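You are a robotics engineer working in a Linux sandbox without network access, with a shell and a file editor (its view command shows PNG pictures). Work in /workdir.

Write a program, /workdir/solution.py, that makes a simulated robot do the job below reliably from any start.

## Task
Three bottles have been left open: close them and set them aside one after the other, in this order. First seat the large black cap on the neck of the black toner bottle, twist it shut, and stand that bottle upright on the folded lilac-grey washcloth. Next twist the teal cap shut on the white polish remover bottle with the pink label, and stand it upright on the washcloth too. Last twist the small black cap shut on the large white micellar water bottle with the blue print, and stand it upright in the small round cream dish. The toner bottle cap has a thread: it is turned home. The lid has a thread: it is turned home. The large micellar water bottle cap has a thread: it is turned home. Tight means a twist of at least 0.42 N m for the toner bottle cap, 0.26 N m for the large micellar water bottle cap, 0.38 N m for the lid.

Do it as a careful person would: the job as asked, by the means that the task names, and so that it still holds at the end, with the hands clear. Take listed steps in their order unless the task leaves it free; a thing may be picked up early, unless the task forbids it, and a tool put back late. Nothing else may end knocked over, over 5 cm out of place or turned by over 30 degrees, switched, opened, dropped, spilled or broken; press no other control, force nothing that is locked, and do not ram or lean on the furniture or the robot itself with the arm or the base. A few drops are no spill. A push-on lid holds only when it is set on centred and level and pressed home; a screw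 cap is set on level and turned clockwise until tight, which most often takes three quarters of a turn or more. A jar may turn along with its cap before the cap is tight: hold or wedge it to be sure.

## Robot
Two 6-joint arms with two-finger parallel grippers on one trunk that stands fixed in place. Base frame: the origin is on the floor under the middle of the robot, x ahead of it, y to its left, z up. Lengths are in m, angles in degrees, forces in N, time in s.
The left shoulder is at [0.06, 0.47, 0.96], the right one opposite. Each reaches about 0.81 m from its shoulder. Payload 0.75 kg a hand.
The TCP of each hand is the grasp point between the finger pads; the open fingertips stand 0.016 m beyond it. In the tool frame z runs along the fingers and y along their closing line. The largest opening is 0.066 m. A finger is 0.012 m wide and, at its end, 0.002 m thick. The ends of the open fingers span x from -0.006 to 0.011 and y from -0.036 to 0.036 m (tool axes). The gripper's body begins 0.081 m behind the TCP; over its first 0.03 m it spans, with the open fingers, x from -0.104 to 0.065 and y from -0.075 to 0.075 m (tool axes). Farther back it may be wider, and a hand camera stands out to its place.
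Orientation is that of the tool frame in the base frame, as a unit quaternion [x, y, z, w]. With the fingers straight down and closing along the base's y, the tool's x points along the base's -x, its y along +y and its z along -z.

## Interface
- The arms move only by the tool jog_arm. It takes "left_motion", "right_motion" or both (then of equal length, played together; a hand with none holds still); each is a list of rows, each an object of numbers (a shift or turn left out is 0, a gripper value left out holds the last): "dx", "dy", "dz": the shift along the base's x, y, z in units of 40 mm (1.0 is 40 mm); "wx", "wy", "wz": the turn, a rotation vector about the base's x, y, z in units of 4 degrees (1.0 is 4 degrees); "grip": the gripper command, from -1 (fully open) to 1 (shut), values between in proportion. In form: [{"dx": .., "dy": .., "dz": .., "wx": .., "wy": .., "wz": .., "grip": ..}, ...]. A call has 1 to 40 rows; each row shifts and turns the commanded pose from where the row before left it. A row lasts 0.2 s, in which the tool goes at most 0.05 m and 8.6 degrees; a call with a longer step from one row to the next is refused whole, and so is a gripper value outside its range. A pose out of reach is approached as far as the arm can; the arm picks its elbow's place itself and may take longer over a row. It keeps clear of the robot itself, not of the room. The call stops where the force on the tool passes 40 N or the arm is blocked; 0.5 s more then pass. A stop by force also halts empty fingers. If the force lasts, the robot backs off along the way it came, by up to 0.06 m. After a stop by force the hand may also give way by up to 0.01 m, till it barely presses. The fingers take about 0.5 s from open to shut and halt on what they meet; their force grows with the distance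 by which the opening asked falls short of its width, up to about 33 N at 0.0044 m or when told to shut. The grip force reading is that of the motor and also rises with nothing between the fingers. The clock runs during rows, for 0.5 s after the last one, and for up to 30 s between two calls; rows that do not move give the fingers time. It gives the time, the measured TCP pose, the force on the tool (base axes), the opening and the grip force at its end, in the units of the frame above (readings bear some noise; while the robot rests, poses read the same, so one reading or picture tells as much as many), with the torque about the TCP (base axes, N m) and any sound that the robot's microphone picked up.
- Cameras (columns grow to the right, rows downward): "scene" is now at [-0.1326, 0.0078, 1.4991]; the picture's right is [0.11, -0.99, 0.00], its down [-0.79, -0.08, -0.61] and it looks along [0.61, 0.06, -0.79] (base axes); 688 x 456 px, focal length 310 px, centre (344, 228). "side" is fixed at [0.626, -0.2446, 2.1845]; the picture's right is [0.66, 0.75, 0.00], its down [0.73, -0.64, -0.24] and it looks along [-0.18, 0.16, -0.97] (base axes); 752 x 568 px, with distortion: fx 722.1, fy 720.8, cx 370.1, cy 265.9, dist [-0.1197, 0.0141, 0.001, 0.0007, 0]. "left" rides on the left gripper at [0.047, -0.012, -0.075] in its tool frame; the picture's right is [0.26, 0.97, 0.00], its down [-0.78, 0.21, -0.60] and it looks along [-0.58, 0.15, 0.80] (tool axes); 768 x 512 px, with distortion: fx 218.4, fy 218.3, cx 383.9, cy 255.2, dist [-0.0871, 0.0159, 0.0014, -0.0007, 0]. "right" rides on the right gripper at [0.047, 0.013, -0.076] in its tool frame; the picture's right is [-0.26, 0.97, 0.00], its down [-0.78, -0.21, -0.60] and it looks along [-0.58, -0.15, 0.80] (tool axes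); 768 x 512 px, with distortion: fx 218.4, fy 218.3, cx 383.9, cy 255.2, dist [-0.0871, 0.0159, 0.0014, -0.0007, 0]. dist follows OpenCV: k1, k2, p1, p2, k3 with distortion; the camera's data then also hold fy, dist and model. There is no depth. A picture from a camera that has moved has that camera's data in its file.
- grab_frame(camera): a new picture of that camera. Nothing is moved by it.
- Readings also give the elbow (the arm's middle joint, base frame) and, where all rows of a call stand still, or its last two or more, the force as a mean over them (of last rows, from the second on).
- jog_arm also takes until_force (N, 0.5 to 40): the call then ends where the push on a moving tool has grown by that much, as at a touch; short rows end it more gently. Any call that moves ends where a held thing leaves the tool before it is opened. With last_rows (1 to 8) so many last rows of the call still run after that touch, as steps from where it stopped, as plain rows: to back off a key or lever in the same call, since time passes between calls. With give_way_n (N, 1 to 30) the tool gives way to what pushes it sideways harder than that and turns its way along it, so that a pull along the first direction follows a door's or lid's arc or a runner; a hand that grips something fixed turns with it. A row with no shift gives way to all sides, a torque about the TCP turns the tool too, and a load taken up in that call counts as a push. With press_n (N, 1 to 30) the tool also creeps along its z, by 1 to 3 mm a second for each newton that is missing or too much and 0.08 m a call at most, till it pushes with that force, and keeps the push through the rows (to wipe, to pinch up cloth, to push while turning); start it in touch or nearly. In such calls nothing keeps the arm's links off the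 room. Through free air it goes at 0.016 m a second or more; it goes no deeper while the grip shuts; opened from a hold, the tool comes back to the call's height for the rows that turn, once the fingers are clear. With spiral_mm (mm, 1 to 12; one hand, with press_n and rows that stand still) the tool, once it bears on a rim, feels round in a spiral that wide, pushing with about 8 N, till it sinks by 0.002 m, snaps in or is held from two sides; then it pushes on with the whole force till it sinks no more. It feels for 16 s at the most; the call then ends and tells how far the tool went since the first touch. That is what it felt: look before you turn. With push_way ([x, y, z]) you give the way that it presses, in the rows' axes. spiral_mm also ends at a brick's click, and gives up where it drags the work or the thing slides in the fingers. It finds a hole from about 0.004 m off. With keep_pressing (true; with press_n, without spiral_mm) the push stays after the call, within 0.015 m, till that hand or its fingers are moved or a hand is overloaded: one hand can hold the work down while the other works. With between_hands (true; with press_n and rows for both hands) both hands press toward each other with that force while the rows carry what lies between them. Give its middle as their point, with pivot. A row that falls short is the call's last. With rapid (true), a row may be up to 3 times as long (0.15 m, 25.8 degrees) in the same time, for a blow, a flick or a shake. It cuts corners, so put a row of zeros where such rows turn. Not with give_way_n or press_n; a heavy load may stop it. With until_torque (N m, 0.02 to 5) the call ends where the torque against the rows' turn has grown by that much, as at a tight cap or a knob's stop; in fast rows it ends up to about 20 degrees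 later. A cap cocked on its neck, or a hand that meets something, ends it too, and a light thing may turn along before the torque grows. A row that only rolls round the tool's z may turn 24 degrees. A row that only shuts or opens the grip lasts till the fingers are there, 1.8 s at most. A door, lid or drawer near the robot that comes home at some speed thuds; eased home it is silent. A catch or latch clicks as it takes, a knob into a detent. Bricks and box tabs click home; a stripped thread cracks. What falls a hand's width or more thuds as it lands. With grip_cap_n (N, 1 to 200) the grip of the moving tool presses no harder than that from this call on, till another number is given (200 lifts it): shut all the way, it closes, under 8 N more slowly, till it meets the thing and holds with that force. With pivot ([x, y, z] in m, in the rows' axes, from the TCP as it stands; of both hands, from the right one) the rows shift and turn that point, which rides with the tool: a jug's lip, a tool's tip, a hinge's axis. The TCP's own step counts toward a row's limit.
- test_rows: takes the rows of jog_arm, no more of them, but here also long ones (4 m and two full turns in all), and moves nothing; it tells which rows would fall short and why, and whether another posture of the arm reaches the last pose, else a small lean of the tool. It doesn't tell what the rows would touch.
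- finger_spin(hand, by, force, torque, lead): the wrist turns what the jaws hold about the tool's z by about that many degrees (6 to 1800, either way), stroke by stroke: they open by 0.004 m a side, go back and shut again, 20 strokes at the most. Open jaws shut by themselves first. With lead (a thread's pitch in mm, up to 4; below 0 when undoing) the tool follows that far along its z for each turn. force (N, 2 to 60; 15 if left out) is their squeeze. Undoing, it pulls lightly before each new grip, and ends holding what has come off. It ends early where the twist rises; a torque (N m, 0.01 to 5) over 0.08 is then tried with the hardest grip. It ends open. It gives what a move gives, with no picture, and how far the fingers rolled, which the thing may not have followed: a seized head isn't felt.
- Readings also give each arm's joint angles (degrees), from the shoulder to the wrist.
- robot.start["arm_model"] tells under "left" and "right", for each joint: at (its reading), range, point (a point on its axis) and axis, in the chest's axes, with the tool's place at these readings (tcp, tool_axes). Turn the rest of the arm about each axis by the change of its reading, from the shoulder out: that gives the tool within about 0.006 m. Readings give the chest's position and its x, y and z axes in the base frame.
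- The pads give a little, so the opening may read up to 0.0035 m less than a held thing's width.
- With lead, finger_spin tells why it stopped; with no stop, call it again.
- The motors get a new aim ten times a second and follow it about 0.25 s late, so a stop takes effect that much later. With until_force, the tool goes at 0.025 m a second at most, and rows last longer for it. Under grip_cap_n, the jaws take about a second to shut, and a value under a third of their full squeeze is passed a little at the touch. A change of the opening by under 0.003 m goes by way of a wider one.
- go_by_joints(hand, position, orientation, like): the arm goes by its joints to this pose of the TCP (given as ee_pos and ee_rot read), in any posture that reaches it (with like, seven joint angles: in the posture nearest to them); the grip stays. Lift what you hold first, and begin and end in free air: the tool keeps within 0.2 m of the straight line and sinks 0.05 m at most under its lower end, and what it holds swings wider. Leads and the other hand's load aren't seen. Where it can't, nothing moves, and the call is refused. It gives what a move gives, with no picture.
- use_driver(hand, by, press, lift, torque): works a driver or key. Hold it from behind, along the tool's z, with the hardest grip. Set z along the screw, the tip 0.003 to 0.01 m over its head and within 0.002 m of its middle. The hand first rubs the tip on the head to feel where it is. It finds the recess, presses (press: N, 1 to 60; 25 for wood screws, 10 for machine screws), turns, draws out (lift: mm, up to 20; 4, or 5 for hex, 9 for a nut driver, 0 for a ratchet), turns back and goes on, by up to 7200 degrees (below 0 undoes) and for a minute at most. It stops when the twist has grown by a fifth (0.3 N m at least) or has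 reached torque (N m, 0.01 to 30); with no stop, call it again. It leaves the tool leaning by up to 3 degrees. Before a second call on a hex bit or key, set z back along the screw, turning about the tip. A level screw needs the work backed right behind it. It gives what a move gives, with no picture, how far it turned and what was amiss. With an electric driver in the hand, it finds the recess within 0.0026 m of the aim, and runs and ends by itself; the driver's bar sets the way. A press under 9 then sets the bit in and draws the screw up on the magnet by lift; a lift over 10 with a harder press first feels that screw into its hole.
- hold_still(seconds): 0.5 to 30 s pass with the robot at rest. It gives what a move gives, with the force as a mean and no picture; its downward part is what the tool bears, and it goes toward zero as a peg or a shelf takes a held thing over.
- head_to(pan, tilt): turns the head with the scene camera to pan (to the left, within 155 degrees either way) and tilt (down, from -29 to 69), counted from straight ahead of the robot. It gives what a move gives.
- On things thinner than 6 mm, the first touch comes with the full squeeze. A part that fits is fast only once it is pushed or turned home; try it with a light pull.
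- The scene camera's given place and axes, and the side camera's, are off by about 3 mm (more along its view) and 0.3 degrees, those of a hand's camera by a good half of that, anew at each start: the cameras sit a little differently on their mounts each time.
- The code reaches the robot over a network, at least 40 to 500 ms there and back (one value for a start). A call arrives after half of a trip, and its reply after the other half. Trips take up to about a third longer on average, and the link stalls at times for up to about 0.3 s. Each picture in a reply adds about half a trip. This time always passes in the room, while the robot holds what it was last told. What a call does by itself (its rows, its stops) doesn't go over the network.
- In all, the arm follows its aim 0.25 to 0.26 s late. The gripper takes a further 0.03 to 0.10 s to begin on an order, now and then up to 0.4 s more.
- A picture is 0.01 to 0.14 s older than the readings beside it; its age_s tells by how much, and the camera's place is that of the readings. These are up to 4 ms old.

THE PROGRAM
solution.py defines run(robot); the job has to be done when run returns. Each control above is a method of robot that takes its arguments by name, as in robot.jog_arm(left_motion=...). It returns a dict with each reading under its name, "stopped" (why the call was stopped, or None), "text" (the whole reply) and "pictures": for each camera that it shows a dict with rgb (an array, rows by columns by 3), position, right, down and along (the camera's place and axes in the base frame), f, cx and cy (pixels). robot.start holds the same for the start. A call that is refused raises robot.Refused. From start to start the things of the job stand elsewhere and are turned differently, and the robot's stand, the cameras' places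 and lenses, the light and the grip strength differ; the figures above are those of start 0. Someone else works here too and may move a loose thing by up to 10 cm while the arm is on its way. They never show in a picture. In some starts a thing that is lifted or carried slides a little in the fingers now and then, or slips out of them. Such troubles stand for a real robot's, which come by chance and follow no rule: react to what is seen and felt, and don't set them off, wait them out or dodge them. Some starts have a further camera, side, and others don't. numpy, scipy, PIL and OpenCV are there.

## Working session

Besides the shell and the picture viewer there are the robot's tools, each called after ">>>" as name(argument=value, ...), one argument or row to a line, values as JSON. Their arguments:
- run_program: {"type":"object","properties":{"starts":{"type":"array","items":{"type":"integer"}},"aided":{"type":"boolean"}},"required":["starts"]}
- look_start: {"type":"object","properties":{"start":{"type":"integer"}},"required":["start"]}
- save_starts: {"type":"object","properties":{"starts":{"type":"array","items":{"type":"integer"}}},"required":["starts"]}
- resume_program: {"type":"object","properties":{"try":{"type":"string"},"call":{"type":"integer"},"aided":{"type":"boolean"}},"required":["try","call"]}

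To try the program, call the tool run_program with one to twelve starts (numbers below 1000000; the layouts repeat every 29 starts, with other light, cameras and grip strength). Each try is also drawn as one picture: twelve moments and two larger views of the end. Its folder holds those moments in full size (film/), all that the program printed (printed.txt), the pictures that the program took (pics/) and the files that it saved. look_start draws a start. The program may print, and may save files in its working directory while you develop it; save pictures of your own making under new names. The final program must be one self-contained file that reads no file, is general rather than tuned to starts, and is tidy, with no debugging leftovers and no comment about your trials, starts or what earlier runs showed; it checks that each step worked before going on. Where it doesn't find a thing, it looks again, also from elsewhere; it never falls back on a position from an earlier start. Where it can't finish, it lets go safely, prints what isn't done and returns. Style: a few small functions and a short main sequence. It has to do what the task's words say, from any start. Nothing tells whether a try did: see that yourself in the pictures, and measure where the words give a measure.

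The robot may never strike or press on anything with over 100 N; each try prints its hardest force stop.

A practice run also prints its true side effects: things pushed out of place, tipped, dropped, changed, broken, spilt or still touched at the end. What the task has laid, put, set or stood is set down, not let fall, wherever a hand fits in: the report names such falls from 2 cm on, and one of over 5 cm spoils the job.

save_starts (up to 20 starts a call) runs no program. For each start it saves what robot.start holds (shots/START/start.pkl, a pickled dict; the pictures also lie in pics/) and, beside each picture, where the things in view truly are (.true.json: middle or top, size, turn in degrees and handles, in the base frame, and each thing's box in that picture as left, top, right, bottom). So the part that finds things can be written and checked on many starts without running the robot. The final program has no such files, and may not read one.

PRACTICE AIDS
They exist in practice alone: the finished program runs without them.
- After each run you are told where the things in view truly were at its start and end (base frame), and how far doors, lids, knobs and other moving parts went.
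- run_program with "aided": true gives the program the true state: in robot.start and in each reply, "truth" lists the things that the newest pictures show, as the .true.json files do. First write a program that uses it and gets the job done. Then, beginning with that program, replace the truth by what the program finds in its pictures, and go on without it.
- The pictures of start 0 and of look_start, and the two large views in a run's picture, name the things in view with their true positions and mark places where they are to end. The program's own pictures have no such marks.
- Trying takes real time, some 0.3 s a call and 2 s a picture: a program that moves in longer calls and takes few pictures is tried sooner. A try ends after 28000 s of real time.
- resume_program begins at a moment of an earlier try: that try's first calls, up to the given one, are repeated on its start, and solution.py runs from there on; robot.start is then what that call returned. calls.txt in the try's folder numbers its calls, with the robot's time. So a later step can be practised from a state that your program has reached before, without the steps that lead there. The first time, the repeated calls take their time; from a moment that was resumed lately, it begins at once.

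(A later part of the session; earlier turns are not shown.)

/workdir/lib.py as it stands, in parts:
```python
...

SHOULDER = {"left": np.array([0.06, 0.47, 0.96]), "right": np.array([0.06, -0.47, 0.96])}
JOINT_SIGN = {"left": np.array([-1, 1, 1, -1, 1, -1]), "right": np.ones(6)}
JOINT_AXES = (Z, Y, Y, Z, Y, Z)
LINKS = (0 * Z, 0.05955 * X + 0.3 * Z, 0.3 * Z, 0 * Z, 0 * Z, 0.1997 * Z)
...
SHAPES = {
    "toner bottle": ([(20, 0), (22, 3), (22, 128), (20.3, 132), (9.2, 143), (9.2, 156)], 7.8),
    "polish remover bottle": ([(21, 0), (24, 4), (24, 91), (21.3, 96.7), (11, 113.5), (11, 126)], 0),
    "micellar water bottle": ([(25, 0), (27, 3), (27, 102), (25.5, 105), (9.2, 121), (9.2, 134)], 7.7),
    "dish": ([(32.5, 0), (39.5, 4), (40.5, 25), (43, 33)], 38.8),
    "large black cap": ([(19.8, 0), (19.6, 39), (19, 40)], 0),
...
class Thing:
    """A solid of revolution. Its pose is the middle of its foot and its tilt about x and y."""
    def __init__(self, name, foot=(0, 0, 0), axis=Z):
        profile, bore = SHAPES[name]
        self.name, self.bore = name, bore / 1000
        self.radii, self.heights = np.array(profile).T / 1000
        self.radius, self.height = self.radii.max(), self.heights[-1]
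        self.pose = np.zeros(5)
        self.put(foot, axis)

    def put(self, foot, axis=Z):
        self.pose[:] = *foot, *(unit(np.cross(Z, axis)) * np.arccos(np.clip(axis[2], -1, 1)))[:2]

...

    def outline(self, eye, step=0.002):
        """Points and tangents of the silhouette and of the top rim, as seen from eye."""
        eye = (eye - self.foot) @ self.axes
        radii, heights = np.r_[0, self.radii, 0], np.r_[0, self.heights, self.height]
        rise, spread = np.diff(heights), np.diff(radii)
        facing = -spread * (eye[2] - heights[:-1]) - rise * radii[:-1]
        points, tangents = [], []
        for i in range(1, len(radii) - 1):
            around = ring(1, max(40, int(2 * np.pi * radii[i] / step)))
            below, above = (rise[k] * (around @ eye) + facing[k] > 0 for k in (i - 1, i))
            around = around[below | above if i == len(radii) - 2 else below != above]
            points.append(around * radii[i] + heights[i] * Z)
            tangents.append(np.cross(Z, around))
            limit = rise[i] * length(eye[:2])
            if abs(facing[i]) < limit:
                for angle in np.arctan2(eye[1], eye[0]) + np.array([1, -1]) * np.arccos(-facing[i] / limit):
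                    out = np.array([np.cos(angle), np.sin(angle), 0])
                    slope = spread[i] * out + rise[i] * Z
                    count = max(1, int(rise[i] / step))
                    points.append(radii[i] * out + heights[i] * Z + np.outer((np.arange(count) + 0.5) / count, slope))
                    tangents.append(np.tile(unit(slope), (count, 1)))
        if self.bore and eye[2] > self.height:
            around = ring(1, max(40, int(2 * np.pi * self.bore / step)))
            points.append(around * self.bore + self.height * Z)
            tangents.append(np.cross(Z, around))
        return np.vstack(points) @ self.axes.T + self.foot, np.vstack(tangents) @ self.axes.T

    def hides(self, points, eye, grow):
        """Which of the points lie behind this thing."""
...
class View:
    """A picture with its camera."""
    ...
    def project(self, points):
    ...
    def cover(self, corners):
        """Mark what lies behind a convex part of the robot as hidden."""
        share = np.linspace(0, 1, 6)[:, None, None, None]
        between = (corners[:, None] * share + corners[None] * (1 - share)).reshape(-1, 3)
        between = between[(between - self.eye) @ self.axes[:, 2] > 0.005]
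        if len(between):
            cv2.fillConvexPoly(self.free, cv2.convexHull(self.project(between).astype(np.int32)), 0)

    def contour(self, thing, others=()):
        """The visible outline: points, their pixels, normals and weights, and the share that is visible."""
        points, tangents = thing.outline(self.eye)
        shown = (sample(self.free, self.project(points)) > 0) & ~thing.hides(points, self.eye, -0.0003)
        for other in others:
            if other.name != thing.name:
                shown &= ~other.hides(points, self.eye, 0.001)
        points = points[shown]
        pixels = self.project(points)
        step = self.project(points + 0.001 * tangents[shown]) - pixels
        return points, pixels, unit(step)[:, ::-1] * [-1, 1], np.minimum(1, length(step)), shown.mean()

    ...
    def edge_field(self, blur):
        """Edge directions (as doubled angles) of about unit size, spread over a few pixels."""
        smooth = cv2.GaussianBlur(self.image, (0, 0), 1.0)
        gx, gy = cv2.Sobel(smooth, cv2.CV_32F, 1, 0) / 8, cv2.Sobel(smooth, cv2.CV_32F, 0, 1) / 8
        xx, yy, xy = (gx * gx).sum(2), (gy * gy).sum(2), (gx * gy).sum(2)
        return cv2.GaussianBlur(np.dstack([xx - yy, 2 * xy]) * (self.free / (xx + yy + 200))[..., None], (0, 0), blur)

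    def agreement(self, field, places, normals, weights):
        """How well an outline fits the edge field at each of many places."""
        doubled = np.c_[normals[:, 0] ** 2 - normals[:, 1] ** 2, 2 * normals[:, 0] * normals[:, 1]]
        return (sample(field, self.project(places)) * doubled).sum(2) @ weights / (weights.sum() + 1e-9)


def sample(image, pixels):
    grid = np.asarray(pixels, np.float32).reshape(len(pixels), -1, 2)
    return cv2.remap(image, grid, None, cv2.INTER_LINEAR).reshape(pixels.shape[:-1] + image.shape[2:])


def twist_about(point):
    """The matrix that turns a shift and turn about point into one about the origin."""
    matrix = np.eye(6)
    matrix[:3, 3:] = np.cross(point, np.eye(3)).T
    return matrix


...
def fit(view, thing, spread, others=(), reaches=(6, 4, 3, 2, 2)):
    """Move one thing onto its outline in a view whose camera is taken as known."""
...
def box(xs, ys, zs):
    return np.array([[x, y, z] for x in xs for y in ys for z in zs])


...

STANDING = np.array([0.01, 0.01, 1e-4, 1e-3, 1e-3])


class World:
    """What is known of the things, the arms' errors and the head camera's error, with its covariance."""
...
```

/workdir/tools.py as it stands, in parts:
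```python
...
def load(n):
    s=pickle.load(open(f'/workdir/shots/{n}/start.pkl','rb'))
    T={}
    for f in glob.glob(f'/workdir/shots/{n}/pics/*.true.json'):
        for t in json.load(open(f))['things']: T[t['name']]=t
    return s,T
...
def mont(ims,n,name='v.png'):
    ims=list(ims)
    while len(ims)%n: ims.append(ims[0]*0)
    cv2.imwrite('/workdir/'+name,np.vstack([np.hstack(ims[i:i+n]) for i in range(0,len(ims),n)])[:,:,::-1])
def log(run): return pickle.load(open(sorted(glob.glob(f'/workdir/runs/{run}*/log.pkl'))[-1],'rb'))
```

```bash
cd /workdir && mkdir -p old && cp -r src old/src1 && cat > src/10_head.py <<'E'
"""Close three bottles and set them aside.

The right hand works from above: it brings each bottle within reach of both arms and puts its cap on.
The left hand works from the side: it holds the bottle against the twist and carries it to its place.
All the things are round, so they are found by fitting their outlines to the pictures. The same fit
keeps track of how far each hand truly is from where its motors say.
"""
import cv2
import numpy as np
from scipy.spatial.transform import Rotation

X, Y, Z = np.eye(3)
DEG = np.pi / 180

COUNTER_HEIGHT = 0.82
SINK_MIDDLE, SINK_RADII = np.array([0.275, 0.402]), np.array([0.165, 0.252])  # from the counter's corner
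CLOTH_SIZE, CLOTH_THICKNESS = np.array([0.28, 0.138]), 0.012
DISH_FLOOR = 0.008

# Each thing's side profile as (radius, height), the radius of the opening in its top and the height
# at which it is gripped from above, all in mm; then its tint (see View.tints).
THINGS = {
    "toner bottle": ([(20, 0), (22, 3), (22, 128), (20.3, 132), (9.2, 143), (9.2, 156)], 7.8, 117, (-1.1, 0.04, -0.06)),
    "dish": ([(32.5, 0), (39.5, 4), (40.5, 25), (43, 33)], 38.8, 0, (0.1, 0.08, -0.09)),
    "teal cap": ([(13.7, 0), (13, 17), (12.5, 18)], 0, 19.5, (-0.15, -0.2, -0.01)),
    "large black cap": ([(19.8, 0), (19.6, 39), (19, 40)], 0, 34, (-0.7, 0, -0.01)),
    "small black cap": ([(12.8, 0), (12.7, 17.5)], 0, 19.5, (-0.6, 0, -0.01)),
    "polish remover bottle": ([(21, 0), (24, 4), (24, 91), (21.3, 96.7), (11, 113.5), (11, 126)], 0, 83, (0.05, 0.05, -0.01)),
    "micellar water bottle": ([(25, 0), (27, 3), (27, 102), (25.5, 105), (9.2, 121), (9.2, 134)], 7.7, 93, (0, -0.02, 0.02)),
}

SHOULDER = {"left": np.array([0.06, 0.47, 0.96]), "right": np.array([0.06, -0.47, 0.96])}
JOINT_SIGN = {"left": np.array([-1, 1, 1, -1, 1, -1]), "right": np.ones(6)}
JOINT_AXES = (Z, Y, Y, Z, Y, Z)
HAND_LENGTH, WRIST_REACH, FULL_OPENING = 0.1997, 0.593, 0.066
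LINKS = (0 * Z, 0.05955 * X + 0.3 * Z, 0.3 * Z, 0 * Z, 0 * Z, HAND_LENGTH * Z)
# How far a joint's command runs ahead of the joint while its angle grows or shrinks.
LEAD_GROWING = np.array([0.14, -0.25, 0.0, 0.12, 0.15, 0.18]) * DEG
LEAD_SHRINKING = np.array([-0.14, -2.38, -0.72, -0.12, -0.3, -0.18]) * DEG
SIDE_LEAN = 80 * DEG
ROLL_LIMIT = 168 * DEG
PARKED = {"left": np.array([0.5, 0.47, 1.02]), "right": np.array([0.25, -0.35, 1.1])}
TRAVEL_HEIGHT = COUNTER_HEIGHT + 0.22


class Trouble(Exception):
    """A step did not work."""


def turn(vector):
    return Rotation.from_rotvec(vector).as_matrix()


def length(vectors):
    return np.linalg.norm(vectors, axis=-1)


def unit(vectors):
    return vectors / (length(vectors)[..., None] + 1e-12)


def ring(radius, count):
    angles = np.linspace(0, 2 * np.pi, count, endpoint=False)
    return radius * np.c_[np.cos(angles), np.sin(angles), 0 * angles]


def grid(xs, ys, zs=(0,)):
    return np.stack(np.meshgrid(xs, ys, zs), -1).reshape(-1, 3)


def filled(corners):
    """Points all over the convex body with these corners."""
    return np.linspace(corners[:, None], corners[None], 9).reshape(-1, 3)


E
python3 - <<'E'
import re
p='src/20_thing.py'; s=open(p).read()
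s=s.replace('''        profile, bore = SHAPES[name]
        self.name, self.bore = name, bore / 1000
''','''        profile, bore, grip_height, self.tint = THINGS[name]
        self.name, self.bore, self.grip_height = name, bore / 1000, grip_height / 1000
''')
s=s.rstrip('\n')+'''

    def distance(self, points):
        """About how far the points are from this thing as it stands upright."""
        aside, above = length(points[..., :2] - self.pose[:2]), points[..., 2] - self.pose[2]
        radius = np.interp(above - 0.005, self.heights[1:], self.radii[1:])
        return np.maximum(aside - radius, above - self.height)


'''
open(p,'w').write(s)
p='src/30_view.py'; s=open(p).read()
s=s.replace('''        """Mark what lies behind a convex part of the robot as hidden."""
        share = np.linspace(0, 1, 6)[:, None, None, None]
        between = (corners[:, None] * share + corners[None] * (1 - share)).reshape(-1, 3)
        between = between[(between - self.eye) @ self.axes[:, 2] > 0.005]
        if len(between):
            cv2.fillConvexPoly(self.free, cv2.convexHull(self.project(between).astype(np.int32)), 0)
''','''        """Mark what lies behind a convex part of the robot as hidden."""
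        points = filled(corners)
        points = points[(points - self.eye) @ self.axes[:, 2] > 0.005]
        if len(points):
            cv2.fillConvexPoly(self.free, cv2.convexHull(self.project(points).astype(np.int32)), 0)

    def at(self, image, points):
        return sample(image, self.project(points))

    def tints(self, counter):
        """For each pixel, the logarithms of brightness, red over green and blue over green, against the counter's."""
        places = counter.places(0.01, 0.01)
        grey = np.median(self.at(self.image, places)[self.at(self.free, places) > 0], 0)
        red, green, blue = np.log((self.image + 3) / (grey + 3)).transpose(2, 0, 1)
        return np.dstack([(red + green + blue) / 3, red - green, blue - green]) * self.free[..., None]
''')
s=s.replace("(sample(self.free, self.project(points)) > 0)","(self.at(self.free, points) > 0)").replace("(sample(field, self.project(places)) * doubled)","(self.at(field, places) * doubled)")
s=s.replace('''    grid = np.asarray(pixels, np.float32).reshape(len(pixels), -1, 2)
    return cv2.remap(image, grid,''','''    table = np.asarray(pixels, np.float32).reshape(len(pixels), -1, 2)
    return cv2.remap(image, table,''')
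open(p,'w').write(s)
E
cat > src/35_find.py <<'E'
class Counter:
    """The counter top, found by its corner: it is light against the dark cupboard below."""

    def __init__(self, view):
        light = np.log(cv2.GaussianBlur(view.image[..., 2], (0, 0), 1) + 10)
        steps = np.linspace(0.01, 0.3, 20)
        inner, outer = (np.r_[grid([side], steps), grid(steps, [side])] for side in (0.005, -0.005))
        corners = grid(np.arange(0.1, 0.45, 0.004), np.arange(-0.3, 0.15, 0.004), [COUNTER_HEIGHT])
        found = []
        for axes in turn(np.outer(np.arange(-55, -34, 2) * DEG, Z)):
            inside, outside = (corners[:, None] + points @ axes.T for points in (inner, outer))
            seen = view.at(view.free, inside) * view.at(view.free, outside)
            score = (np.clip(view.at(light, inside) - view.at(light, outside), -1, 1.5) * seen).mean(1)
            found.append((score.max(), corners[score.argmax()], axes))
        score, self.corner, self.axes = max(found, key=lambda item: item[0])
        if score < 0.4:
            raise Trouble("the counter was not found")

    def margin(self, points):
        """How far the points are from the counter's edges and from the sink."""
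        flat = ((points - self.corner) @ self.axes)[..., :2]
        return np.minimum(flat.min(-1), (length((flat - SINK_MIDDLE) / SINK_RADII) - 1) * SINK_RADII.mean())

    def places(self, step, margin):
        places = grid(np.arange(0, 0.48, step), np.arange(0, 0.4, step)) @ self.axes.T + self.corner
        return places[self.margin(places) > margin]


def find_cloth(view, counter):
    """The washcloth's middle and the direction of its long side."""
    light, red, blue = cv2.GaussianBlur(view.tints(counter), (0, 0), 1.5).transpose(2, 0, 1)
    lilac = (np.clip(np.minimum(red, blue) / 0.035, 0, 1) * (light > -0.5) - 0.45) * view.free
    middles = grid(np.arange(-0.03, 0.2, 0.005), np.arange(0.2, 0.6, 0.005), [CLOTH_THICKNESS])
    middles = middles @ counter.axes.T + counter.corner
    sheet = grid(*(np.arange(0.005, size, 0.01) - size / 2 for size in CLOTH_SIZE))
    found = []
    for axes in counter.axes @ turn(np.outer(np.arange(60, 121, 5) * DEG, Z)):
        score = view.at(lilac.astype(np.float32), middles[:, None] + sheet @ axes.T).mean(1)
        found.append((score.max(), middles[score.argmax()], axes[:, 0]))
    score, middle, along = max(found, key=lambda item: item[0])
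    if score < 0.08:
        raise Trouble("the washcloth was not found")
    return middle, along


def search(view, counter, name, others):
    """Look all over the counter for a thing. Returns the best likeness and a thing that stands there."""
    field, tints, found = view.edge_field(1.0), view.tints(counter), []
    steps = np.arange(-0.015, 0.015, 0.003)
    shifts = grid(steps, steps) @ counter.axes.T
    for place in counter.places(0.03, -0.015):
        thing = Thing(name, place)
        points, _, normals, weights, shown = view.contour(thing, others)
        if shown > 0.4:
            feet = place + shifts
            score = view.agreement(field, shifts[:, None] + points[::2], normals[::2], weights[::2]) * shown ** 0.5
            score *= counter.margin(feet) > 0
            for other in others:
                score *= other.distance(feet) > thing.radius - 0.01
            thing.put(feet[score.argmax()])
            found.append((score.max() * tint_likeness(view, tints, thing, others), thing))
    best = []
    for _, thing in sorted(found, key=lambda item: -item[0])[:4]:
        match = fit(view, thing, STANDING, others, reaches=(3, 2, 2))
        best.append((match * tint_likeness(view, tints, thing, others), thing))
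    return max(best, key=lambda item: item[0], default=(0, None))


def tint_likeness(view, tints, thing, others):
    """From 0 to 1, how well the colours at the thing's place suit it."""
    points = np.vstack([ring(0.6 * thing.radius, 9) + thing.at(share * thing.height) for share in np.linspace(0.1, 0.8, 8)])
    seen = view.at(view.free, points) > 0
    for other in others:
        seen &= ~other.hides(points, view.eye, 0.003)
    if not seen.any():
        return 0
    return 1 / (1 + length((view.at(tints, points[seen]).mean(0) - thing.tint) / [0.8, 0.12, 0.12]) ** 2)


E
python3 - <<'E'
p='/workdir/src/50_world.py'; s=open(p).read()
s=s.replace('STANDING = np.array([0.01, 0.01, 1e-4, 1e-3, 1e-3])\n\n\n','').replace('SHAPES','THINGS').replace('box(','grid(')
open(p,'w').write(s)
p='/workdir/src/10_head.py'; s=open(p).read()
s=s.replace('''}

SHOULDER''','''}
STANDING = np.array([0.01, 0.01, 1e-4, 1e-3, 1e-3])  # how unsure the pose of a thing on the counter is

SHOULDER''')
open(p,'w').write(s)
E
cat > src/40_arm.py <<'E'
def chain(side, angles):
    """TCP, tool axes and Jacobian of an arm."""
    point, axes, pivots = SHOULDER[side], np.eye(3), []
    for angle, axis, link in zip(angles, JOINT_AXES, LINKS):
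        pivots.append((point, axes @ axis))
        axes = axes @ turn(axis * angle)
        point = point + axes @ link
    return point, axes, np.array([np.r_[np.cross(axis, point - at), axis] for at, axis in pivots]).T


def finger_parts(opening):
    """The fingers as convex parts in tool axes."""
    cuts = [grid(xs, (-0.001, thick), [z]) + Y * opening / 2 for xs, thick, z in (
        ((-0.006, 0.011), 0.003, 0.017), ((-0.014, 0.019), 0.022, -0.03),
        ((-0.02, 0.021), 0.044, -0.05), ((-0.03, 0.021), 0.044, -0.08))]
    return [np.vstack(cuts[i:i + 2]) * [1, sign, 1] for i in range(3) for sign in (1, -1)]


def hand_parts(side, opening):
    """The fingers, their rail, the hand's camera and the motor with its bracket."""
    return finger_parts(opening) + [
        grid((-0.033, 0.024), (-0.077, 0.077), (-0.11, -0.081)),
        grid((0.02, 0.065), (-0.03, 0.005) if side == "left" else (-0.005, 0.03), (-0.1, -0.062)),
        grid((-0.112, 0.025), (-0.03, 0.03), (-0.17, -0.095))]


class Arm:
    """One arm. Its poses are the true ones: the readings corrected by the joint errors seen so far.

    The hand's attitude is given by lean (outward from straight down) and roll (about the fingers).
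    """

    def __init__(self, robot, side, errors):
        self.robot, self.side = robot, side
        self.joint_error, self.mount_error = errors[:6], errors[6:]
        self.read(robot.start)
        self.lean, self.roll = 0, self.angles[5]
        self.lead = (LEAD_GROWING + LEAD_SHRINKING) / 2
        self.command = self.angles + self.lead
        self.thing = None
        self.sighted = False

    def read(self, reply):
        self.angles = np.delete(reply[self.side + "_joint angles"], 2) * DEG * JOINT_SIGN[self.side]
        tcp, _, jacobian = chain(self.side, self.angles)
        self.angles[:3] += np.linalg.solve(jacobian[:3, :3], reply[self.side + "_ee_pos"] - tcp)
        self.opening, self.elbow = reply[self.side + "_opening"], reply[self.side + "_elbow"]
        self.twist = reply[self.side + "_torque"][2]
        return reply

    @property
    def tcp(self):
        return chain(self.side, self.angles + self.joint_error)[0]

    @property
    def axes(self):
        return chain(self.side, self.angles + self.joint_error)[1]

    def parts(self, camera):
        """The convex parts of the arm that a camera may see."""
        if camera == self.side:
            return [part @ self.axes.T + self.tcp for part in finger_parts(self.opening)]
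        joints = SHOULDER[self.side], self.elbow, self.tcp - HAND_LENGTH * self.axes[:, 2]
        knobs = [grid(*[(-0.04, 0.04)] * 3) + joint for joint in joints]
        hand = [part @ self.axes.T + self.tcp for part in hand_parts(self.side, self.opening)]
        return hand + [np.vstack(knobs[:2]), np.vstack(knobs[1:])]

    def correct(self, view):
        """Put the hand's camera where it truly is. Returns its twist per change of the errors."""
        read_tcp, read_axes, _ = chain(self.side, self.angles)
        tcp, axes, jacobian = chain(self.side, self.angles + self.joint_error)
        change = axes @ read_axes.T
        view.eye = tcp + change @ (view.given[0] - read_tcp) + axes @ self.mount_error
        view.axes = change @ view.given[1]
        return np.c_[twist_about(tcp) @ jacobian, np.r_[axes, np.zeros((3, 3))]]

    def least_lean(self, tcps):
        """How far the hand has to lean to reach these points."""
        way = tcps - SHOULDER[self.side]
        far = length(way)
        stretch = (far ** 2 + HAND_LENGTH ** 2 - WRIST_REACH ** 2) / (2 * far * HAND_LENGTH)
        return np.where(stretch < 1, np.arcsin(way[..., 2] / far) + np.arcsin(np.clip(stretch, -1, 1)), np.pi)

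    def swept(self, tcps, lean, roll, opening):
        """Points all over the hand for each of these places of the TCP."""
        points = np.vstack([filled(part) for part in hand_parts(self.side, opening)])
        points = points[np.unique(np.round(points / 0.015) @ [1, 100, 10000], return_index=True)[1]]
        way = tcps - SHOULDER[self.side]
        angles = np.arctan2(way[:, 1], way[:, 0]), np.pi - np.maximum(lean, self.least_lean(tcps)), np.full(len(way), roll)
        return tcps[:, None] + points @ Rotation.from_euler("ZYZ", np.transpose(angles)).inv().as_matrix()

    def solve(self, tcp, lean, roll, angles):
        """The joint angles for a pose, starting from angles near them."""
        lean = max(lean, self.least_lean(tcp))
        up = np.array([-np.sin(lean) * np.cos(roll), np.sin(lean) * np.sin(roll), -np.cos(lean)])
        joint, angle = (5, roll) if self.side == "right" else (3, 0)
        angles, moving = angles.copy(), np.arange(6) != joint
        angles[joint] = angle
        for _ in range(30):
            point, axes, jacobian = chain(self.side, angles + self.joint_error)
            miss = np.r_[tcp - point, np.cross(axes @ up, Z)[:2]]
            if length(miss) < 1e-5:
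                return angles
            step = np.linalg.solve(jacobian[:5, moving], miss)
            angles[moving] += step * min(1, 0.3 / np.abs(step).max())
            angles[2] = max(angles[2], 20 * DEG)
        raise Trouble(f"the {self.side} hand cannot reach {np.round(tcp, 3)}")

    def jog(self, rows, **options):
        return self.read(self.robot.jog_arm(**{self.side + "_motion": rows}, **options))

    def follow(self, path, touching=False, **options):
        """Run through joint angles, with each command ahead of its joint by what friction holds back.
        In free air, what is still missing at the end is made up in the next move."""
        rows, last = [], self.angles
        for angles in path:
            change = (angles - last) * len(path)
            self.lead = np.select([change > 0.04 * DEG, change < -0.04 * DEG], [LEAD_GROWING, LEAD_SHRINKING], self.lead)
            (tcp, axes, _), (new_tcp, new_axes, _) = chain(self.side, self.command), chain(self.side, angles + self.lead)
            row = np.r_[(new_tcp - tcp) / 0.04, Rotation.from_matrix(new_axes @ axes.T).as_rotvec() / (4 * DEG)]
            parts = int(max(length(row[:3]) / 1.2, length(row[3:]) / 2.1)) + 1
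            rows += [dict(zip(("dx", "dy", "dz", "wx", "wy", "wz"), (row / parts).tolist()))] * parts
            self.command, last = angles + self.lead, angles
        for first in range(0, len(rows), 40):
            reply = self.jog(rows[first:first + 40], **options)
            if reply["stopped"] or "out of reach" in reply["text"]:
                self.command = self.angles
                raise Trouble(f"the {self.side} arm was stopped: {reply['stopped'] or 'out of reach'}")
        if not touching:
            self.lead = np.clip(self.command - self.angles, LEAD_SHRINKING, LEAD_GROWING)
            self.command = self.angles + self.lead

    def move(self, tcp, lean=None, roll=None, step=0.02, **options):
        """Go there in a straight line."""
        start = np.r_[self.tcp, self.lean, self.roll]
        goal = np.r_[tcp, self.lean if lean is None else lean, self.roll if roll is None else roll]
        count = int(max(length((goal - start)[:3]) / step, length((goal - start)[3:]) / (7 * DEG))) + 1
        path = [self.angles]
        for pose in np.linspace(start, goal, count + 1)[1:]:
            path.append(self.solve(pose[:3], *pose[3:], path[-1]))
        self.lean, self.roll = goal[3:]
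        self.follow(path[1:], **options)

    def settle(self, tcp, step=0.008):
        """Go there, and repeat short moves until the TCP rests within a millimetre."""
        for _ in range(5):
            if length((tcp - self.tcp) * [1, 1, 0.6]) < 0.001:
                break
            self.move(tcp, step=step)

    def lower(self, tcp, depth, push=0.005):
        """Sink from there in short steps until the hand stays behind by push. Tells whether it did."""
        for sunk in np.arange(0.003, depth + push, 0.003):
            self.move(tcp - sunk * Z, step=0.003, touching=True)
            if self.tcp[2] - (tcp[2] - sunk) > push:
                return True
        return False

    def relax(self):
        """Stop pushing."""
        self.lead, self.roll = (LEAD_GROWING + LEAD_SHRINKING) / 2, self.angles[5] * (self.side == "right")
        self.follow([self.angles] * 2)

    def turn_sideways(self, tcp):
        """Change to the posture in which the hand points outward."""
        self.lean, self.roll = SIDE_LEAN, 0
        self.command = self.solve(tcp, self.lean, self.roll, np.array([0, 0.3, 2, 0, -0.4, 0])) + self.lead
        tcp, axes, _ = chain(self.side, self.command)
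        like = np.insert(self.command * JOINT_SIGN[self.side] / DEG, 2, 0)
        self.read(self.robot.go_by_joints(
            hand=self.side, position=tcp.tolist(), orientation=Rotation.from_matrix(axes).as_quat().tolist(), like=like.tolist()))

    def grip(self, *openings):
        self.jog([{"grip": float(np.clip(1 - 2 * opening / FULL_OPENING, -1, 1))} for opening in openings] + [{}])


E
cat src/*.py > lib.py
cat > a9.py <<'E'
from tools import *
from lib import *
import time,types,sys
N={"toner bottle":"toner bottle","polish remover bottle":"polish remover bottle","micellar water bottle":"large micellar water bottle","dish":"trinket dish","large black cap":"toner bottle cap","teal cap":"lid","small black cap":"large micellar water bottle cap"}
for n in range(40):
    s,T=load(n); v=View(s['pictures']['scene']); t0=time.time()
    r=types.SimpleNamespace(start=s)
    for a in ('left','right'):
        for p in Arm(r,a,np.zeros(9)).parts('scene'): v.cover(p)
    c=Counter(v); out=f"{n} corner {((c.corner-T['toner bottle cap']['centre'])[:2]*1e3).round()} {np.arctan2(c.axes[1,0],c.axes[0,0])/DEG:.0f}"
    try: m,al=find_cloth(v,c); out+=f" cloth {((m-T['washcloth']['centre'])[:2]*1e3).round()} {np.arctan2(al[1],al[0])/DEG:.0f}"
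    except Trouble: out+=' nocloth'
    known=[]
    for k in THINGS:
        sc,t=search(v,c,k,known); tr=Thing(k,[*T[N[k]]['centre'][:2],.82]); e=length(t.foot-tr.foot)*1e3
        out+=f" {k[:3]} {sc:.2f}"+(f"/{e:.0f}!v{v.contour(tr,known)[4]:.1f}" if e>15 else '')
        if sc>.45: known.append(t)
    print(out,f'{time.time()-t0:.0f}s')
E
python3 a9.py
```

```text
0 corner [-72.  -2.] -43 cloth [-5. -4.] 42 ton 0.89 dis 0.52 tea 0.66 lar 0.96 sma 0.80 pol 0.70 mic 0.77 10s
1 corner [-75.   5.] -45 cloth [-0. -2.] 40 ton 0.64 dis 0.58 tea 0.16/52!v1.0 lar 0.95 sma 0.55 pol 0.61 mic 0.59/193!v0.7 8s
2 corner [-77.   9.] -45 cloth [-1.  2.] 40 ton 0.80 dis 0.69 tea 0.31 lar 0.95 sma 0.93 pol 0.66 mic 0.74 8s
3 corner [-72.   2.] -43 nocloth ton 0.70 dis 0.66 tea 0.73 lar 0.94 sma 0.87 pol 0.60/212!v0.8 mic 0.66 8s
4 corner [-65.  -3.] -43 cloth [9. 3.] 42 ton 0.83 dis 0.66 tea 0.59 lar 0.96 sma 0.95 pol 0.70 mic 0.82/33!v0.6 8s
5 corner [-75.   5.] -43 nocloth ton 0.57 dis 0.58 tea 0.31 lar 0.89 sma 0.72 pol 0.79 mic 0.78 7s
6 corner [-68.  -2.] -43 cloth [6. 3.] 42 ton 0.67 dis 0.59 tea 0.30 lar 0.93 sma 0.84 pol 0.74 mic 0.78 8s
7 corner [-65.  -3.] -43 cloth [16.  3.] 42 ton 0.84 dis 0.74 tea 0.53 lar 0.99 sma 0.85 pol 0.74 mic 0.68 7s
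8 corner [-68.  -2.] -43 cloth [6. 3.] 42 ton 0.75 dis 0.63 tea 0.30 lar 0.93 sma 0.83 pol 0.81 mic 0.76 7s
9 corner [-80.   2.] -43 cloth [-10.   4.] 42 ton 0.87 dis 0.57 tea 0.54 lar 0.93 sma 0.93 pol 0.65 mic 0.67 9s
10 corner [-73.  -3.] -43 cloth [1. 3.] 42 ton 0.77 dis 0.72 tea 0.36 lar 0.96 sma 0.90 pol 0.57 mic 0.64 10s
11 corner [-76.   8.] -43 cloth [ 1. 11.] 42 ton 0.86 dis 0.77 tea 0.50 lar 0.94 sma 0.91 pol 0.65 mic 0.59 11s
12 corner [-75.  -3.] -43 nocloth ton 0.73 dis 0.70 tea 0.20/62!v1.0 lar 0.99 sma 0.83 pol 0.70 mic 0.74 10s
13 corner [-75.   2.] -43 nocloth ton 0.50 dis 0.65 tea 0.35 lar 0.91 sma 0.66 pol 0.83 mic 0.81 9s
14 corner [-72.   0.] -43 cloth [5. 3.] 42 ton 0.76 dis 0.54 tea 0.26 lar 0.97 sma 0.80/192!v1.0 pol 0.66 mic 0.68 8s
15 corner [-76.  10.] -43 cloth [-6. 12.] 42 ton 0.77 dis 0.64 tea 0.60 lar 0.94 sma 0.74 pol 0.69 mic 0.49/166!v0.6 7s
16 corner [-79.   2.] -43 nocloth ton 0.68 dis 0.70 tea 0.38 lar 0.92 sma 0.87 pol 0.74 mic 0.75 8s
17 corner [-65.   6.] -45 cloth [11. -1.] 40 ton 0.67 dis 0.65 tea 0.49 lar 0.95 sma 0.94 pol 0.67 mic 0.58/58!v0.5 9s
18 corner [-76.   6.] -43 cloth [-2. -3.] 37 ton 0.84 dis 0.63 tea 0.57 lar 0.98 sma 0.92 pol 0.78 mic 0.78 8s
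19 corner [-71.  -2.] -45 nocloth ton 0.67/302!v0.9 dis 0.54 tea 0.49 lar 0.84 sma 0.63 pol 0.53/110!v1.0 mic 0.61/183!v0.3 7s
20 corner [-65.   2.] -45 cloth [ 7. -1.] 40 ton 0.80 dis 0.66 tea 0.93 lar 0.90 sma 0.97 pol 0.66 mic 0.70 7s
21 corner [-72.   6.] -45 cloth [-3. -2.] 40 ton 0.82 dis 0.61 tea 0.73 lar 0.97 sma 0.92 pol 0.73 mic 0.51/47!v0.3 7s
22 corner [-69.  -3.] -43 cloth [ 1. -0.] 42 ton 0.87 dis 0.57 tea 0.84 lar 0.96 sma 0.97 pol 0.76 mic 0.74 9s
23 corner [-72.  -2.] -45 nocloth ton 0.77 dis 0.61 tea 0.52 lar 0.94 sma 0.79 pol 0.79 mic 0.65/79!v0.5 8s
24 corner [-79.  -7.] -43 nocloth ton 0.87 dis 0.67 tea 0.52 lar 0.96 sma 0.73/280!v1.0 pol 0.65/151!v0.7 mic 0.57/79!v0.5 8s
25 corner [-72.  -5.] -43 nocloth ton 0.75 dis 0.71 tea 0.84 lar 0.90 sma 0.88 pol 0.65 mic 0.80 8s
26 corner [-76.  -2.] -43 cloth [-6. -0.] 42 ton 0.76 dis 0.67 tea 0.67 lar 0.95 sma 0.92 pol 0.68 mic 0.50/307!v0.4 9s
27 corner [-71.  -2.] -43 nocloth ton 0.77 dis 0.60 tea 0.57 lar 0.91 sma 0.84 pol 0.74 mic 0.75 8s
28 corner [-69.  -3.] -43 cloth [ 5. -4.] 42 ton 0.80 dis 0.65 tea 0.60 lar 0.97 sma 0.79 pol 0.73 mic 0.65 8s
29 corner [-76.   2.] -43 nocloth ton 0.86 dis 0.62 tea 0.50 lar 0.98 sma 0.80 pol 0.63 mic 0.80 7s
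30 corner [-75.  -7.] -43 nocloth ton 0.87 dis 0.69 tea 0.77 lar 0.94 sma 0.74 pol 0.68 mic 0.56 8s
31 corner [-69.   5.] -43 cloth [1. 8.] 42 ton 0.83 dis 0.74 tea 0.71 lar 0.92 sma 0.86 pol 0.62 mic 0.74 9s
32 corner [-64.   2.] -43 nocloth ton 0.78 dis 0.71 tea 0.83 lar 0.98 sma 0.94 pol 0.83 mic 0.69/16!v0.7 8s
33 corner [-69.   1.] -43 cloth [1. 4.] 42 ton 0.82 dis 0.56 tea 0.67 lar 0.96 sma 0.93 pol 0.68 mic 0.51/239!v0.7 9s
34 corner [-75.  -3.] -43 nocloth ton 0.73 dis 0.59 tea 0.75 lar 0.97 sma 0.89 pol 0.67/233!v1.0 mic 0.49/112!v0.6 8s
35 corner [-76.  10.] -43 cloth [-6. 12.] 42 ton 0.86 dis 0.60 tea 0.66 lar 0.97 sma 0.92 pol 0.73 mic 0.86 8s
36 corner [-73.   5.] -45 cloth [ 3. -2.] 40 ton 0.78 dis 0.66 tea 0.43 lar 0.99 sma 0.95 pol 0.69 mic 0.70/18!v0.9 8s
37 corner [-76.   2.] -45 cloth [-0. -6.] 40 ton 0.62 dis 0.58 tea 0.35/19!v1.0 lar 0.89 sma 0.58 pol 0.70 mic 0.81 7s
38 corner [-72.   2.] -43 cloth [-2.  4.] 42 ton 0.77 dis 0.60 tea 0.59 lar 0.94 sma 0.88 pol 0.56 mic 0.67 6s
39 corner [-73.   1.] -43 cloth [1. 7.] 42 ton 0.72 dis 0.75 tea 0.49 lar 0.96 sma 0.89 pol 0.61 mic 0.69 9s
```

```bash
cd /workdir && cat > a10.py <<'E'
from tools import *
from lib import *
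import time,types,sys
ims=[]
for n in map(int,sys.argv[1:]):
    s,T=load(n); v=View(s['pictures']['scene']); t0=time.time()
    r=types.SimpleNamespace(start=s)
    for a in ('left','right'):
        for p in Arm(r,a,np.zeros(9)).parts('scene'): v.cover(p)
    c=Counter(v); known=[]
    im=cv2.resize((v.image*(.7+.3*v.free[...,None])).astype(np.uint8),None,fx=3,fy=3,interpolation=cv2.INTER_CUBIC)
    for k in THINGS:
        sc,t=search(v,c,k,known)
        if sc>.2: known.append(t)
        for u in v.contour(t,known)[1]: cv2.circle(im,tuple(np.round((u*3+1)*16).astype(int).tolist()),8,(0,255,0),-1,cv2.LINE_AA,4)
        cv2.putText(im,k[:3],tuple((v.project(t.foot)*3+[-10,25]).astype(int).tolist()),0,.5,(255,255,0),1)
    u=(v.project(c.corner+[.3,-.05,0])*3).astype(int)
    ims.append(im[u[1]-230:u[1]+270,u[0]-300:u[0]+300])
mont(ims,3)
E
python3 a10.py 1 3 14 19 24 34
```

```text
(no output)
```

View /workdir/v.png

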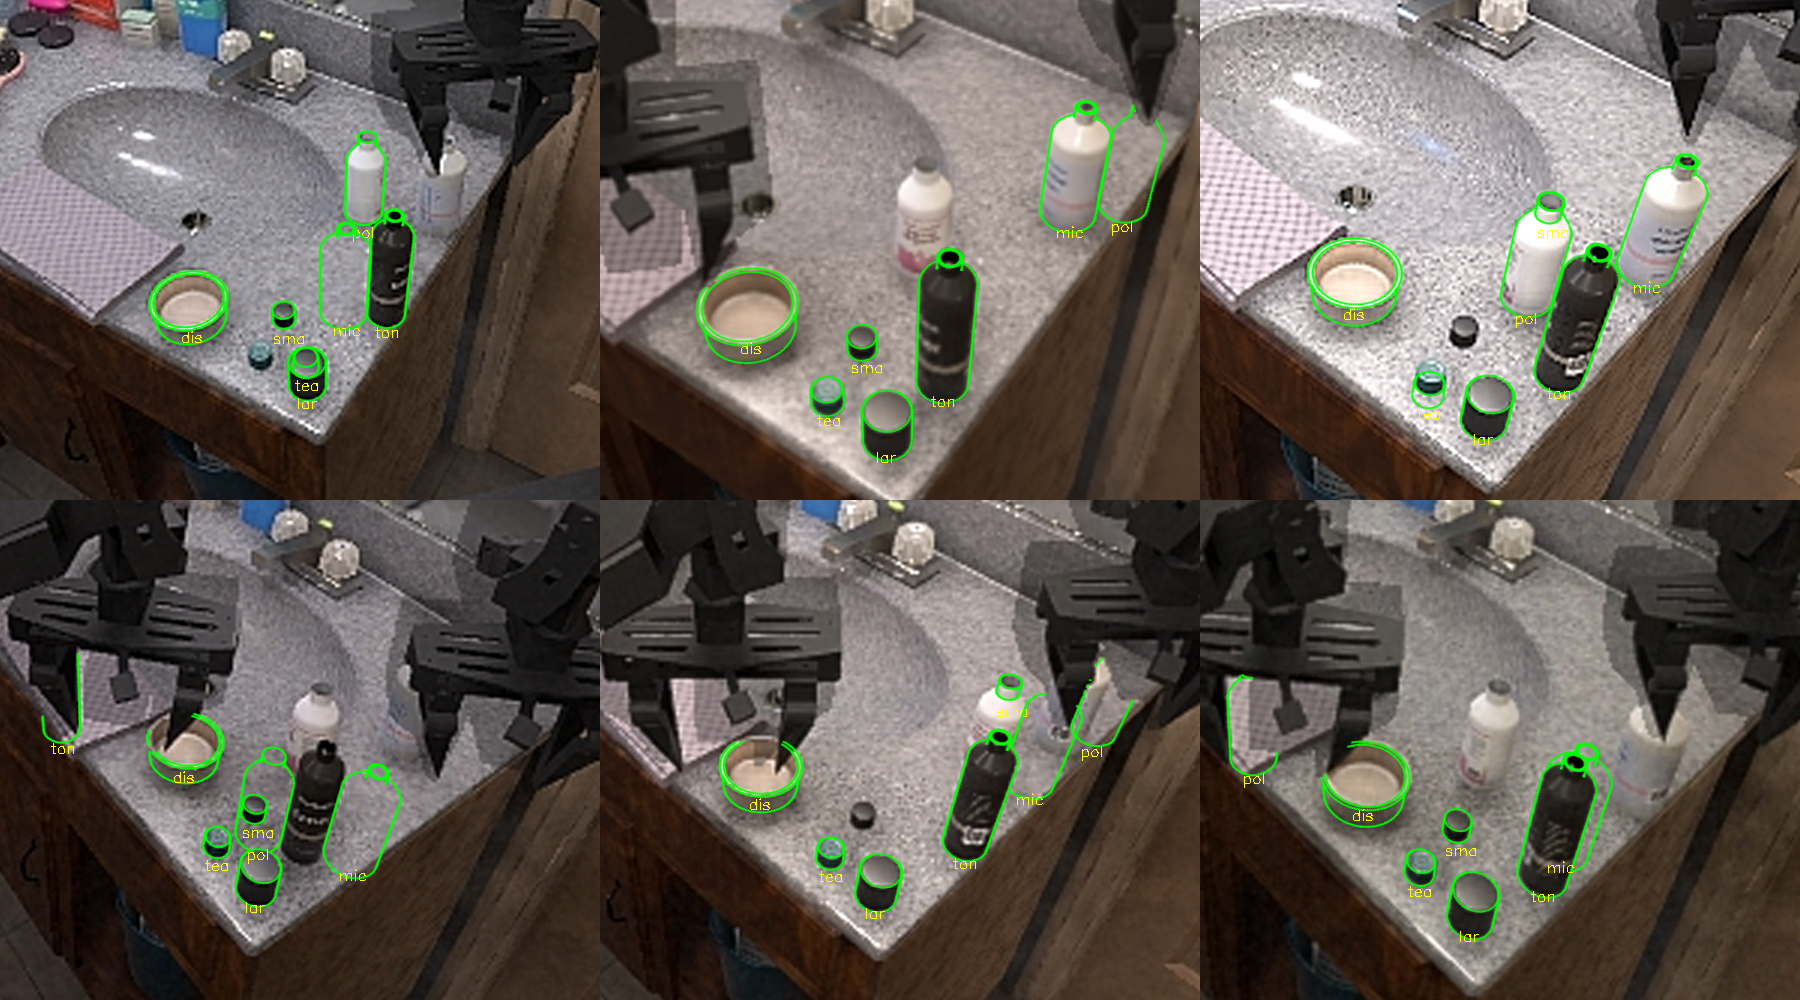

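```bash
cd /workdir && python3 - <<'E'
p='src/20_thing.py'; s=open(p).read()
s=s.replace('''    def outline(self''','''    def rings(self, grow=0):
        """Points round each corner of the profile."""
        return np.vstack([ring(radius + grow, 10) + self.at(height) for radius, height in zip(self.radii, self.heights)])

    def outline(self''')
open(p,'w').write(s)
E
cat src/*.py > lib.py; time OMP_NUM_THREADS=1 python3 a9.py
```

```text
0 [-60.  -6.] 12 t38/17 d38/13 m9/6 p5/14v7! t36/4 l45/10 s33/7
1 [-63.   1.] 3 t44/7 d41/11 m2/5v7! p10/9! t31/3 l50/12 s41/10
2 [-69.   5.] 6 t47/11 d51/28 m19/5 p10/11v8! t41/5 l43/6 s41/10
3 [-60.  -2.] 10 t51/5 d42/20 m14/3 p17/14! t36/4 l39/7 s42/10
4 [-53.  -7.] 4 t43/18 d44/5 m2/6v6! p22/12 t39/4 l38/9 s40/16
5 [-63.   5.] - t45/11 d37/17 m4/4v6! p24/12 t37/5 l47/8 s35/15
6 [-60.   6.] 2 t41/9 d40/14 m11/8! p12/9! t37/4 l49/9 s39/9
7 [-53.  -7.] 10 t53/5 d45/9 m18/5 p18/9 t36/5 l43/10 s42/10
8 [-56.  -6.] 4 t41/16 d29/5 m17/4 p24/11 t39/3 l46/7 s40/7
9 [-68.  -2.] 12 t38/6 d37/7 m19/5 p5/11v8! t39/4 l42/11 s39/16
10 [-61.  -7.] 2 t50/4 d51/17 m17/5 p15/9 t43/4 l45/6 s43/17
11 [-64.   0.] 12 t40/13 d42/20 m12/5 p13/12! t36/5 l32/8 s34/11
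12 [-63.  -3.] - t46/4 d34/16 m14/4 p23/12 t33/4 l48/6 s37/9
13 [-63.   2.] - t44/9 d17/8v6 m14/3v8 p12/10v8! t37/4 l48/10 s41/12
14 [-60.  -4.] 4 t41/9 d39/6 m13/6 p13/8 t39/5 l53/9 s49/15
15 [-64.   6.] 12 t40/10 d34/19 m6/5v6! p14/11! t32/5 l42/7 s35/13
16 [-67.  -2.] - t39/10 d8/6v4! m2/5v5! p14/13! t31/2 l47/7 s36/11
17 [-53.   6.] 6 t48/5 d44/6 m2/2v6! p17/4 t42/4 l44/7 s37/8
18 [-64.   2.] 4 t44/10 d44/6 m15/4 p12/13! t33/2 l43/7 s37/8
19 [-59. -10.] - t46/4 d18/17! m0/5v3! p9/13v8! t29/5 l34/10 s34/10
20 [-57.  -2.] 5 t54/15 d42/17 m15/6 p18/13! t49/4 l43/6 s37/10
21 [-60.   6.] 6 t44/5 d38/10 m1/5v3! p17/15! t32/4 l34/12 s33/8
22 [-61.  -7.] 2 t45/6 d45/4 m15/5 p20/14! t38/3 l34/5 s33/15
23 [-60.  -2.] - t42/9 d40/11 m1/5v6! p12/11! t34/4 l38/8 s35/14
24 [-67. -11.] - t37/9 d24/13 m1/6v5! p4/12v8! t32/4 l48/9 s43/14
25 [-60.  -5.] - t44/6 d40/19 m12/4 p16/12! t38/10 l48/10 s39/15
26 [-64.  -2.] 6 t47/11 d40/24 m0/5v4! p7/15v8! t36/4 l43/7 s39/14
27 [-59.  -6.] - t43/8 d25/16 m1/7v5! p10/12v7! t34/5 l46/8 s37/8
28 [-57. -11.] 6 t33/7 d44/11 m14/4 p13/12! t31/4 l43/9 s40/11
29 [-68.  -2.] - t37/5 d34/14 m10/6v7 p5/12v8! t32/4 l40/10 s32/7
30 [-63.  -3.] - t42/7 d37/6 m8/8! p16/14! t28/5 l46/10 s40/11
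31 [-57.   1.] 10 t45/4 d41/12 m17/5 p8/10v8! t33/4 l36/5 s35/5
32 [-56.   2.] 13 t48/5 d42/18 m3/5v8! p18/13! t33/4 l40/7 s36/12
33 [-61.  -3.] 3 t42/5 d37/3 m3/8v7! p16/13! t35/3 l39/6 s39/12
34 [-63.  -7.] - t41/7 d29/17v8 m2/5v6! p14/14! t33/5 l44/12 s36/16
35 [-64.   6.] 7 t38/11 d40/12 m17/6 p11/9! t36/4 l45/10 s37/19
36 [-65.   1.] 2 t52/4 d42/11 m23/7 p17/13! t37/4 l41/8 s39/14
37 [-64.  -2.] 9 t42/6 d36/18 m10/4 p17/9 t39/4 l45/6 s34/10
38 [-60.  -2.] 7 t37/6 d39/9 m2/6v7! p5/7v7! t36/4 l49/7 s40/7
39 [-61.  -3.] 3 t50/4 d51/18 m13/4 p14/10! t38/5 l42/10 s42/15
real	2m27.537s
user	4m12.866s
sys	0m25.569s
```

```bash
cd /workdir && python3 - <<'E'
p='src/10_head.py'; s=open(p).read()
a=s.index('    "micellar water bottle": dict('); b=s.index('    "teal cap": dict'); c=s.index('}\nSTANDING')
s=s[:a]+s[b:c]+s[a:b]+s[c:]
open(p,'w').write(s)
E
cat src/*.py > lib.py
cat > a11.py <<'E'
from tools import *
import time,types,sys
from multiprocessing import Pool
N={"toner bottle":"toner bottle","polish remover bottle":"polish remover bottle","micellar water bottle":"large micellar water bottle","dish":"trinket dish","large black cap":"toner bottle cap","teal cap":"lid","small black cap":"large micellar water bottle cap"}
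SRC=open('lib.py').read().replace('    return max(found, key=lambda item: item[0])','    return found[1:]')
VAR={'base':[],
'floor':[('+ 200))','+ 60))')],
'white':[('0.2 + light / 0.35','(light-.05) / 0.3')],
'both':[('+ 200))','+ 60))'),('0.2 + light / 0.35','(light-.05) / 0.3'),('0.3 - light / 0.4','0.5 - light / 0.4')],
}
def one(a):
    n,var=a; src=SRC
    for x,y in VAR[var]: assert x in src; src=src.replace(x,y)
    exec(src,globals())
    s,T=load(n); v=View(s['pictures']['scene'])
    r=types.SimpleNamespace(start=s)
    for a in ('left','right'):
        for p in Arm(r,a,np.zeros(9)).parts('scene'): v.cover(p)
    c=Counter.__new__(Counter); c.corner=np.array([*T['toner bottle cap']['centre'][:2],.82])+[-.06,-.002,0]; c.axes=turn(-45*DEG*Z)
    known=[]; out={}
    for k in THINGS:
        tr=Thing(k,[*T[N[k]]['centre'][:2],.82]); fit(v,tr,STANDING,known,(3,2))
        vis=v.contour(tr)[4]/View(s['pictures']['scene']).contour(tr)[4]
        if k[:3] in('pol','mic','sma') and vis>.9:
            f=search(v,c,k,known)
            out[k]=(max([x[0] for x in f if length(x[1]-tr.foot)<.02],default=0),max(x[0] for x in f if length(x[1]-tr.foot)>.03),n)
        known.append(tr)
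    return out
cv2.setNumThreads(1)
for var in VAR:
    R=Pool(2).map(one,[(n,var) for n in range(0,40)])
    for k in ('small black cap','micellar water bottle','polish remover bottle'):
        d=np.array([r[k] for r in R if k in r]); q=d[:,0]/d[:,1]; i=np.argsort(q)[:5]
        print(var,k[:3],len(d),'true',np.percentile(d[:,0],[0,20,50]).round(2),'false',np.percentile(d[:,1],[50,90,100]).round(2),'worst',q[i].round(1),d[i,2])
E
time OMP_NUM_THREADS=1 python3 a11.py
```

```text
base sma 40 true [0.31 0.35 0.38] false [0.1  0.13 0.16] worst [2.4 2.5 2.5 2.6 2.9] [36. 34. 23. 15. 24.]
base mic 19 true [0.09 0.13 0.15] false [0.05 0.07 0.09] worst [1.  2.2 2.3 2.4 2.6] [30. 11. 14. 37. 22.]
base pol 39 true [0.04 0.09 0.14] false [0.12 0.14 0.14] worst [0.3 0.4 0.4 0.4 0.5] [24.  9.  0. 29. 38.]
floor sma 40 true [0.36 0.39 0.43] false [0.13 0.17 0.22] worst [1.9 1.9 2.2 2.2 2.4] [34. 36. 23.  9. 15.]
floor mic 19 true [0.12 0.17 0.19] false [0.06 0.09 0.11] worst [1.1 2.3 2.4 2.5 2.8] [30. 11. 14. 22. 35.]
floor pol 39 true [0.04 0.11 0.18] false [0.13 0.15 0.16] worst [0.3 0.4 0.4 0.5 0.6] [24.  9.  0. 29. 38.]
white sma 40 true [0.31 0.35 0.38] false [0.1  0.13 0.16] worst [2.4 2.5 2.5 2.6 2.9] [36. 34. 23. 15. 24.]
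white mic 19 true [0.07 0.1  0.12] false [0.04 0.05 0.07] worst [1.  2.1 2.3 2.4 2.5] [30. 14. 11. 37. 22.]
white pol 39 true [0.03 0.08 0.11] false [0.08 0.1  0.11] worst [0.4 0.4 0.5 0.6 0.7] [24.  9.  0. 29. 38.]
both sma 40 true [0.36 0.39 0.43] false [0.13 0.17 0.22] worst [1.9 1.9 2.2 2.2 2.4] [34. 36. 23.  9. 15.]
both mic 19 true [0.09 0.13 0.16] false [0.05 0.07 0.1 ] worst [1.2 2.2 2.3 2.4 2.4] [30. 14. 37. 11. 22.]
both pol 39 true [0.03 0.1  0.16] false [0.09 0.11 0.12] worst [0.4 0.5 0.5 0.7 0.8] [ 9. 24.  0. 29. 38.]
real	1m23.599s
user	2m32.545s
sys	0m5.216s
```

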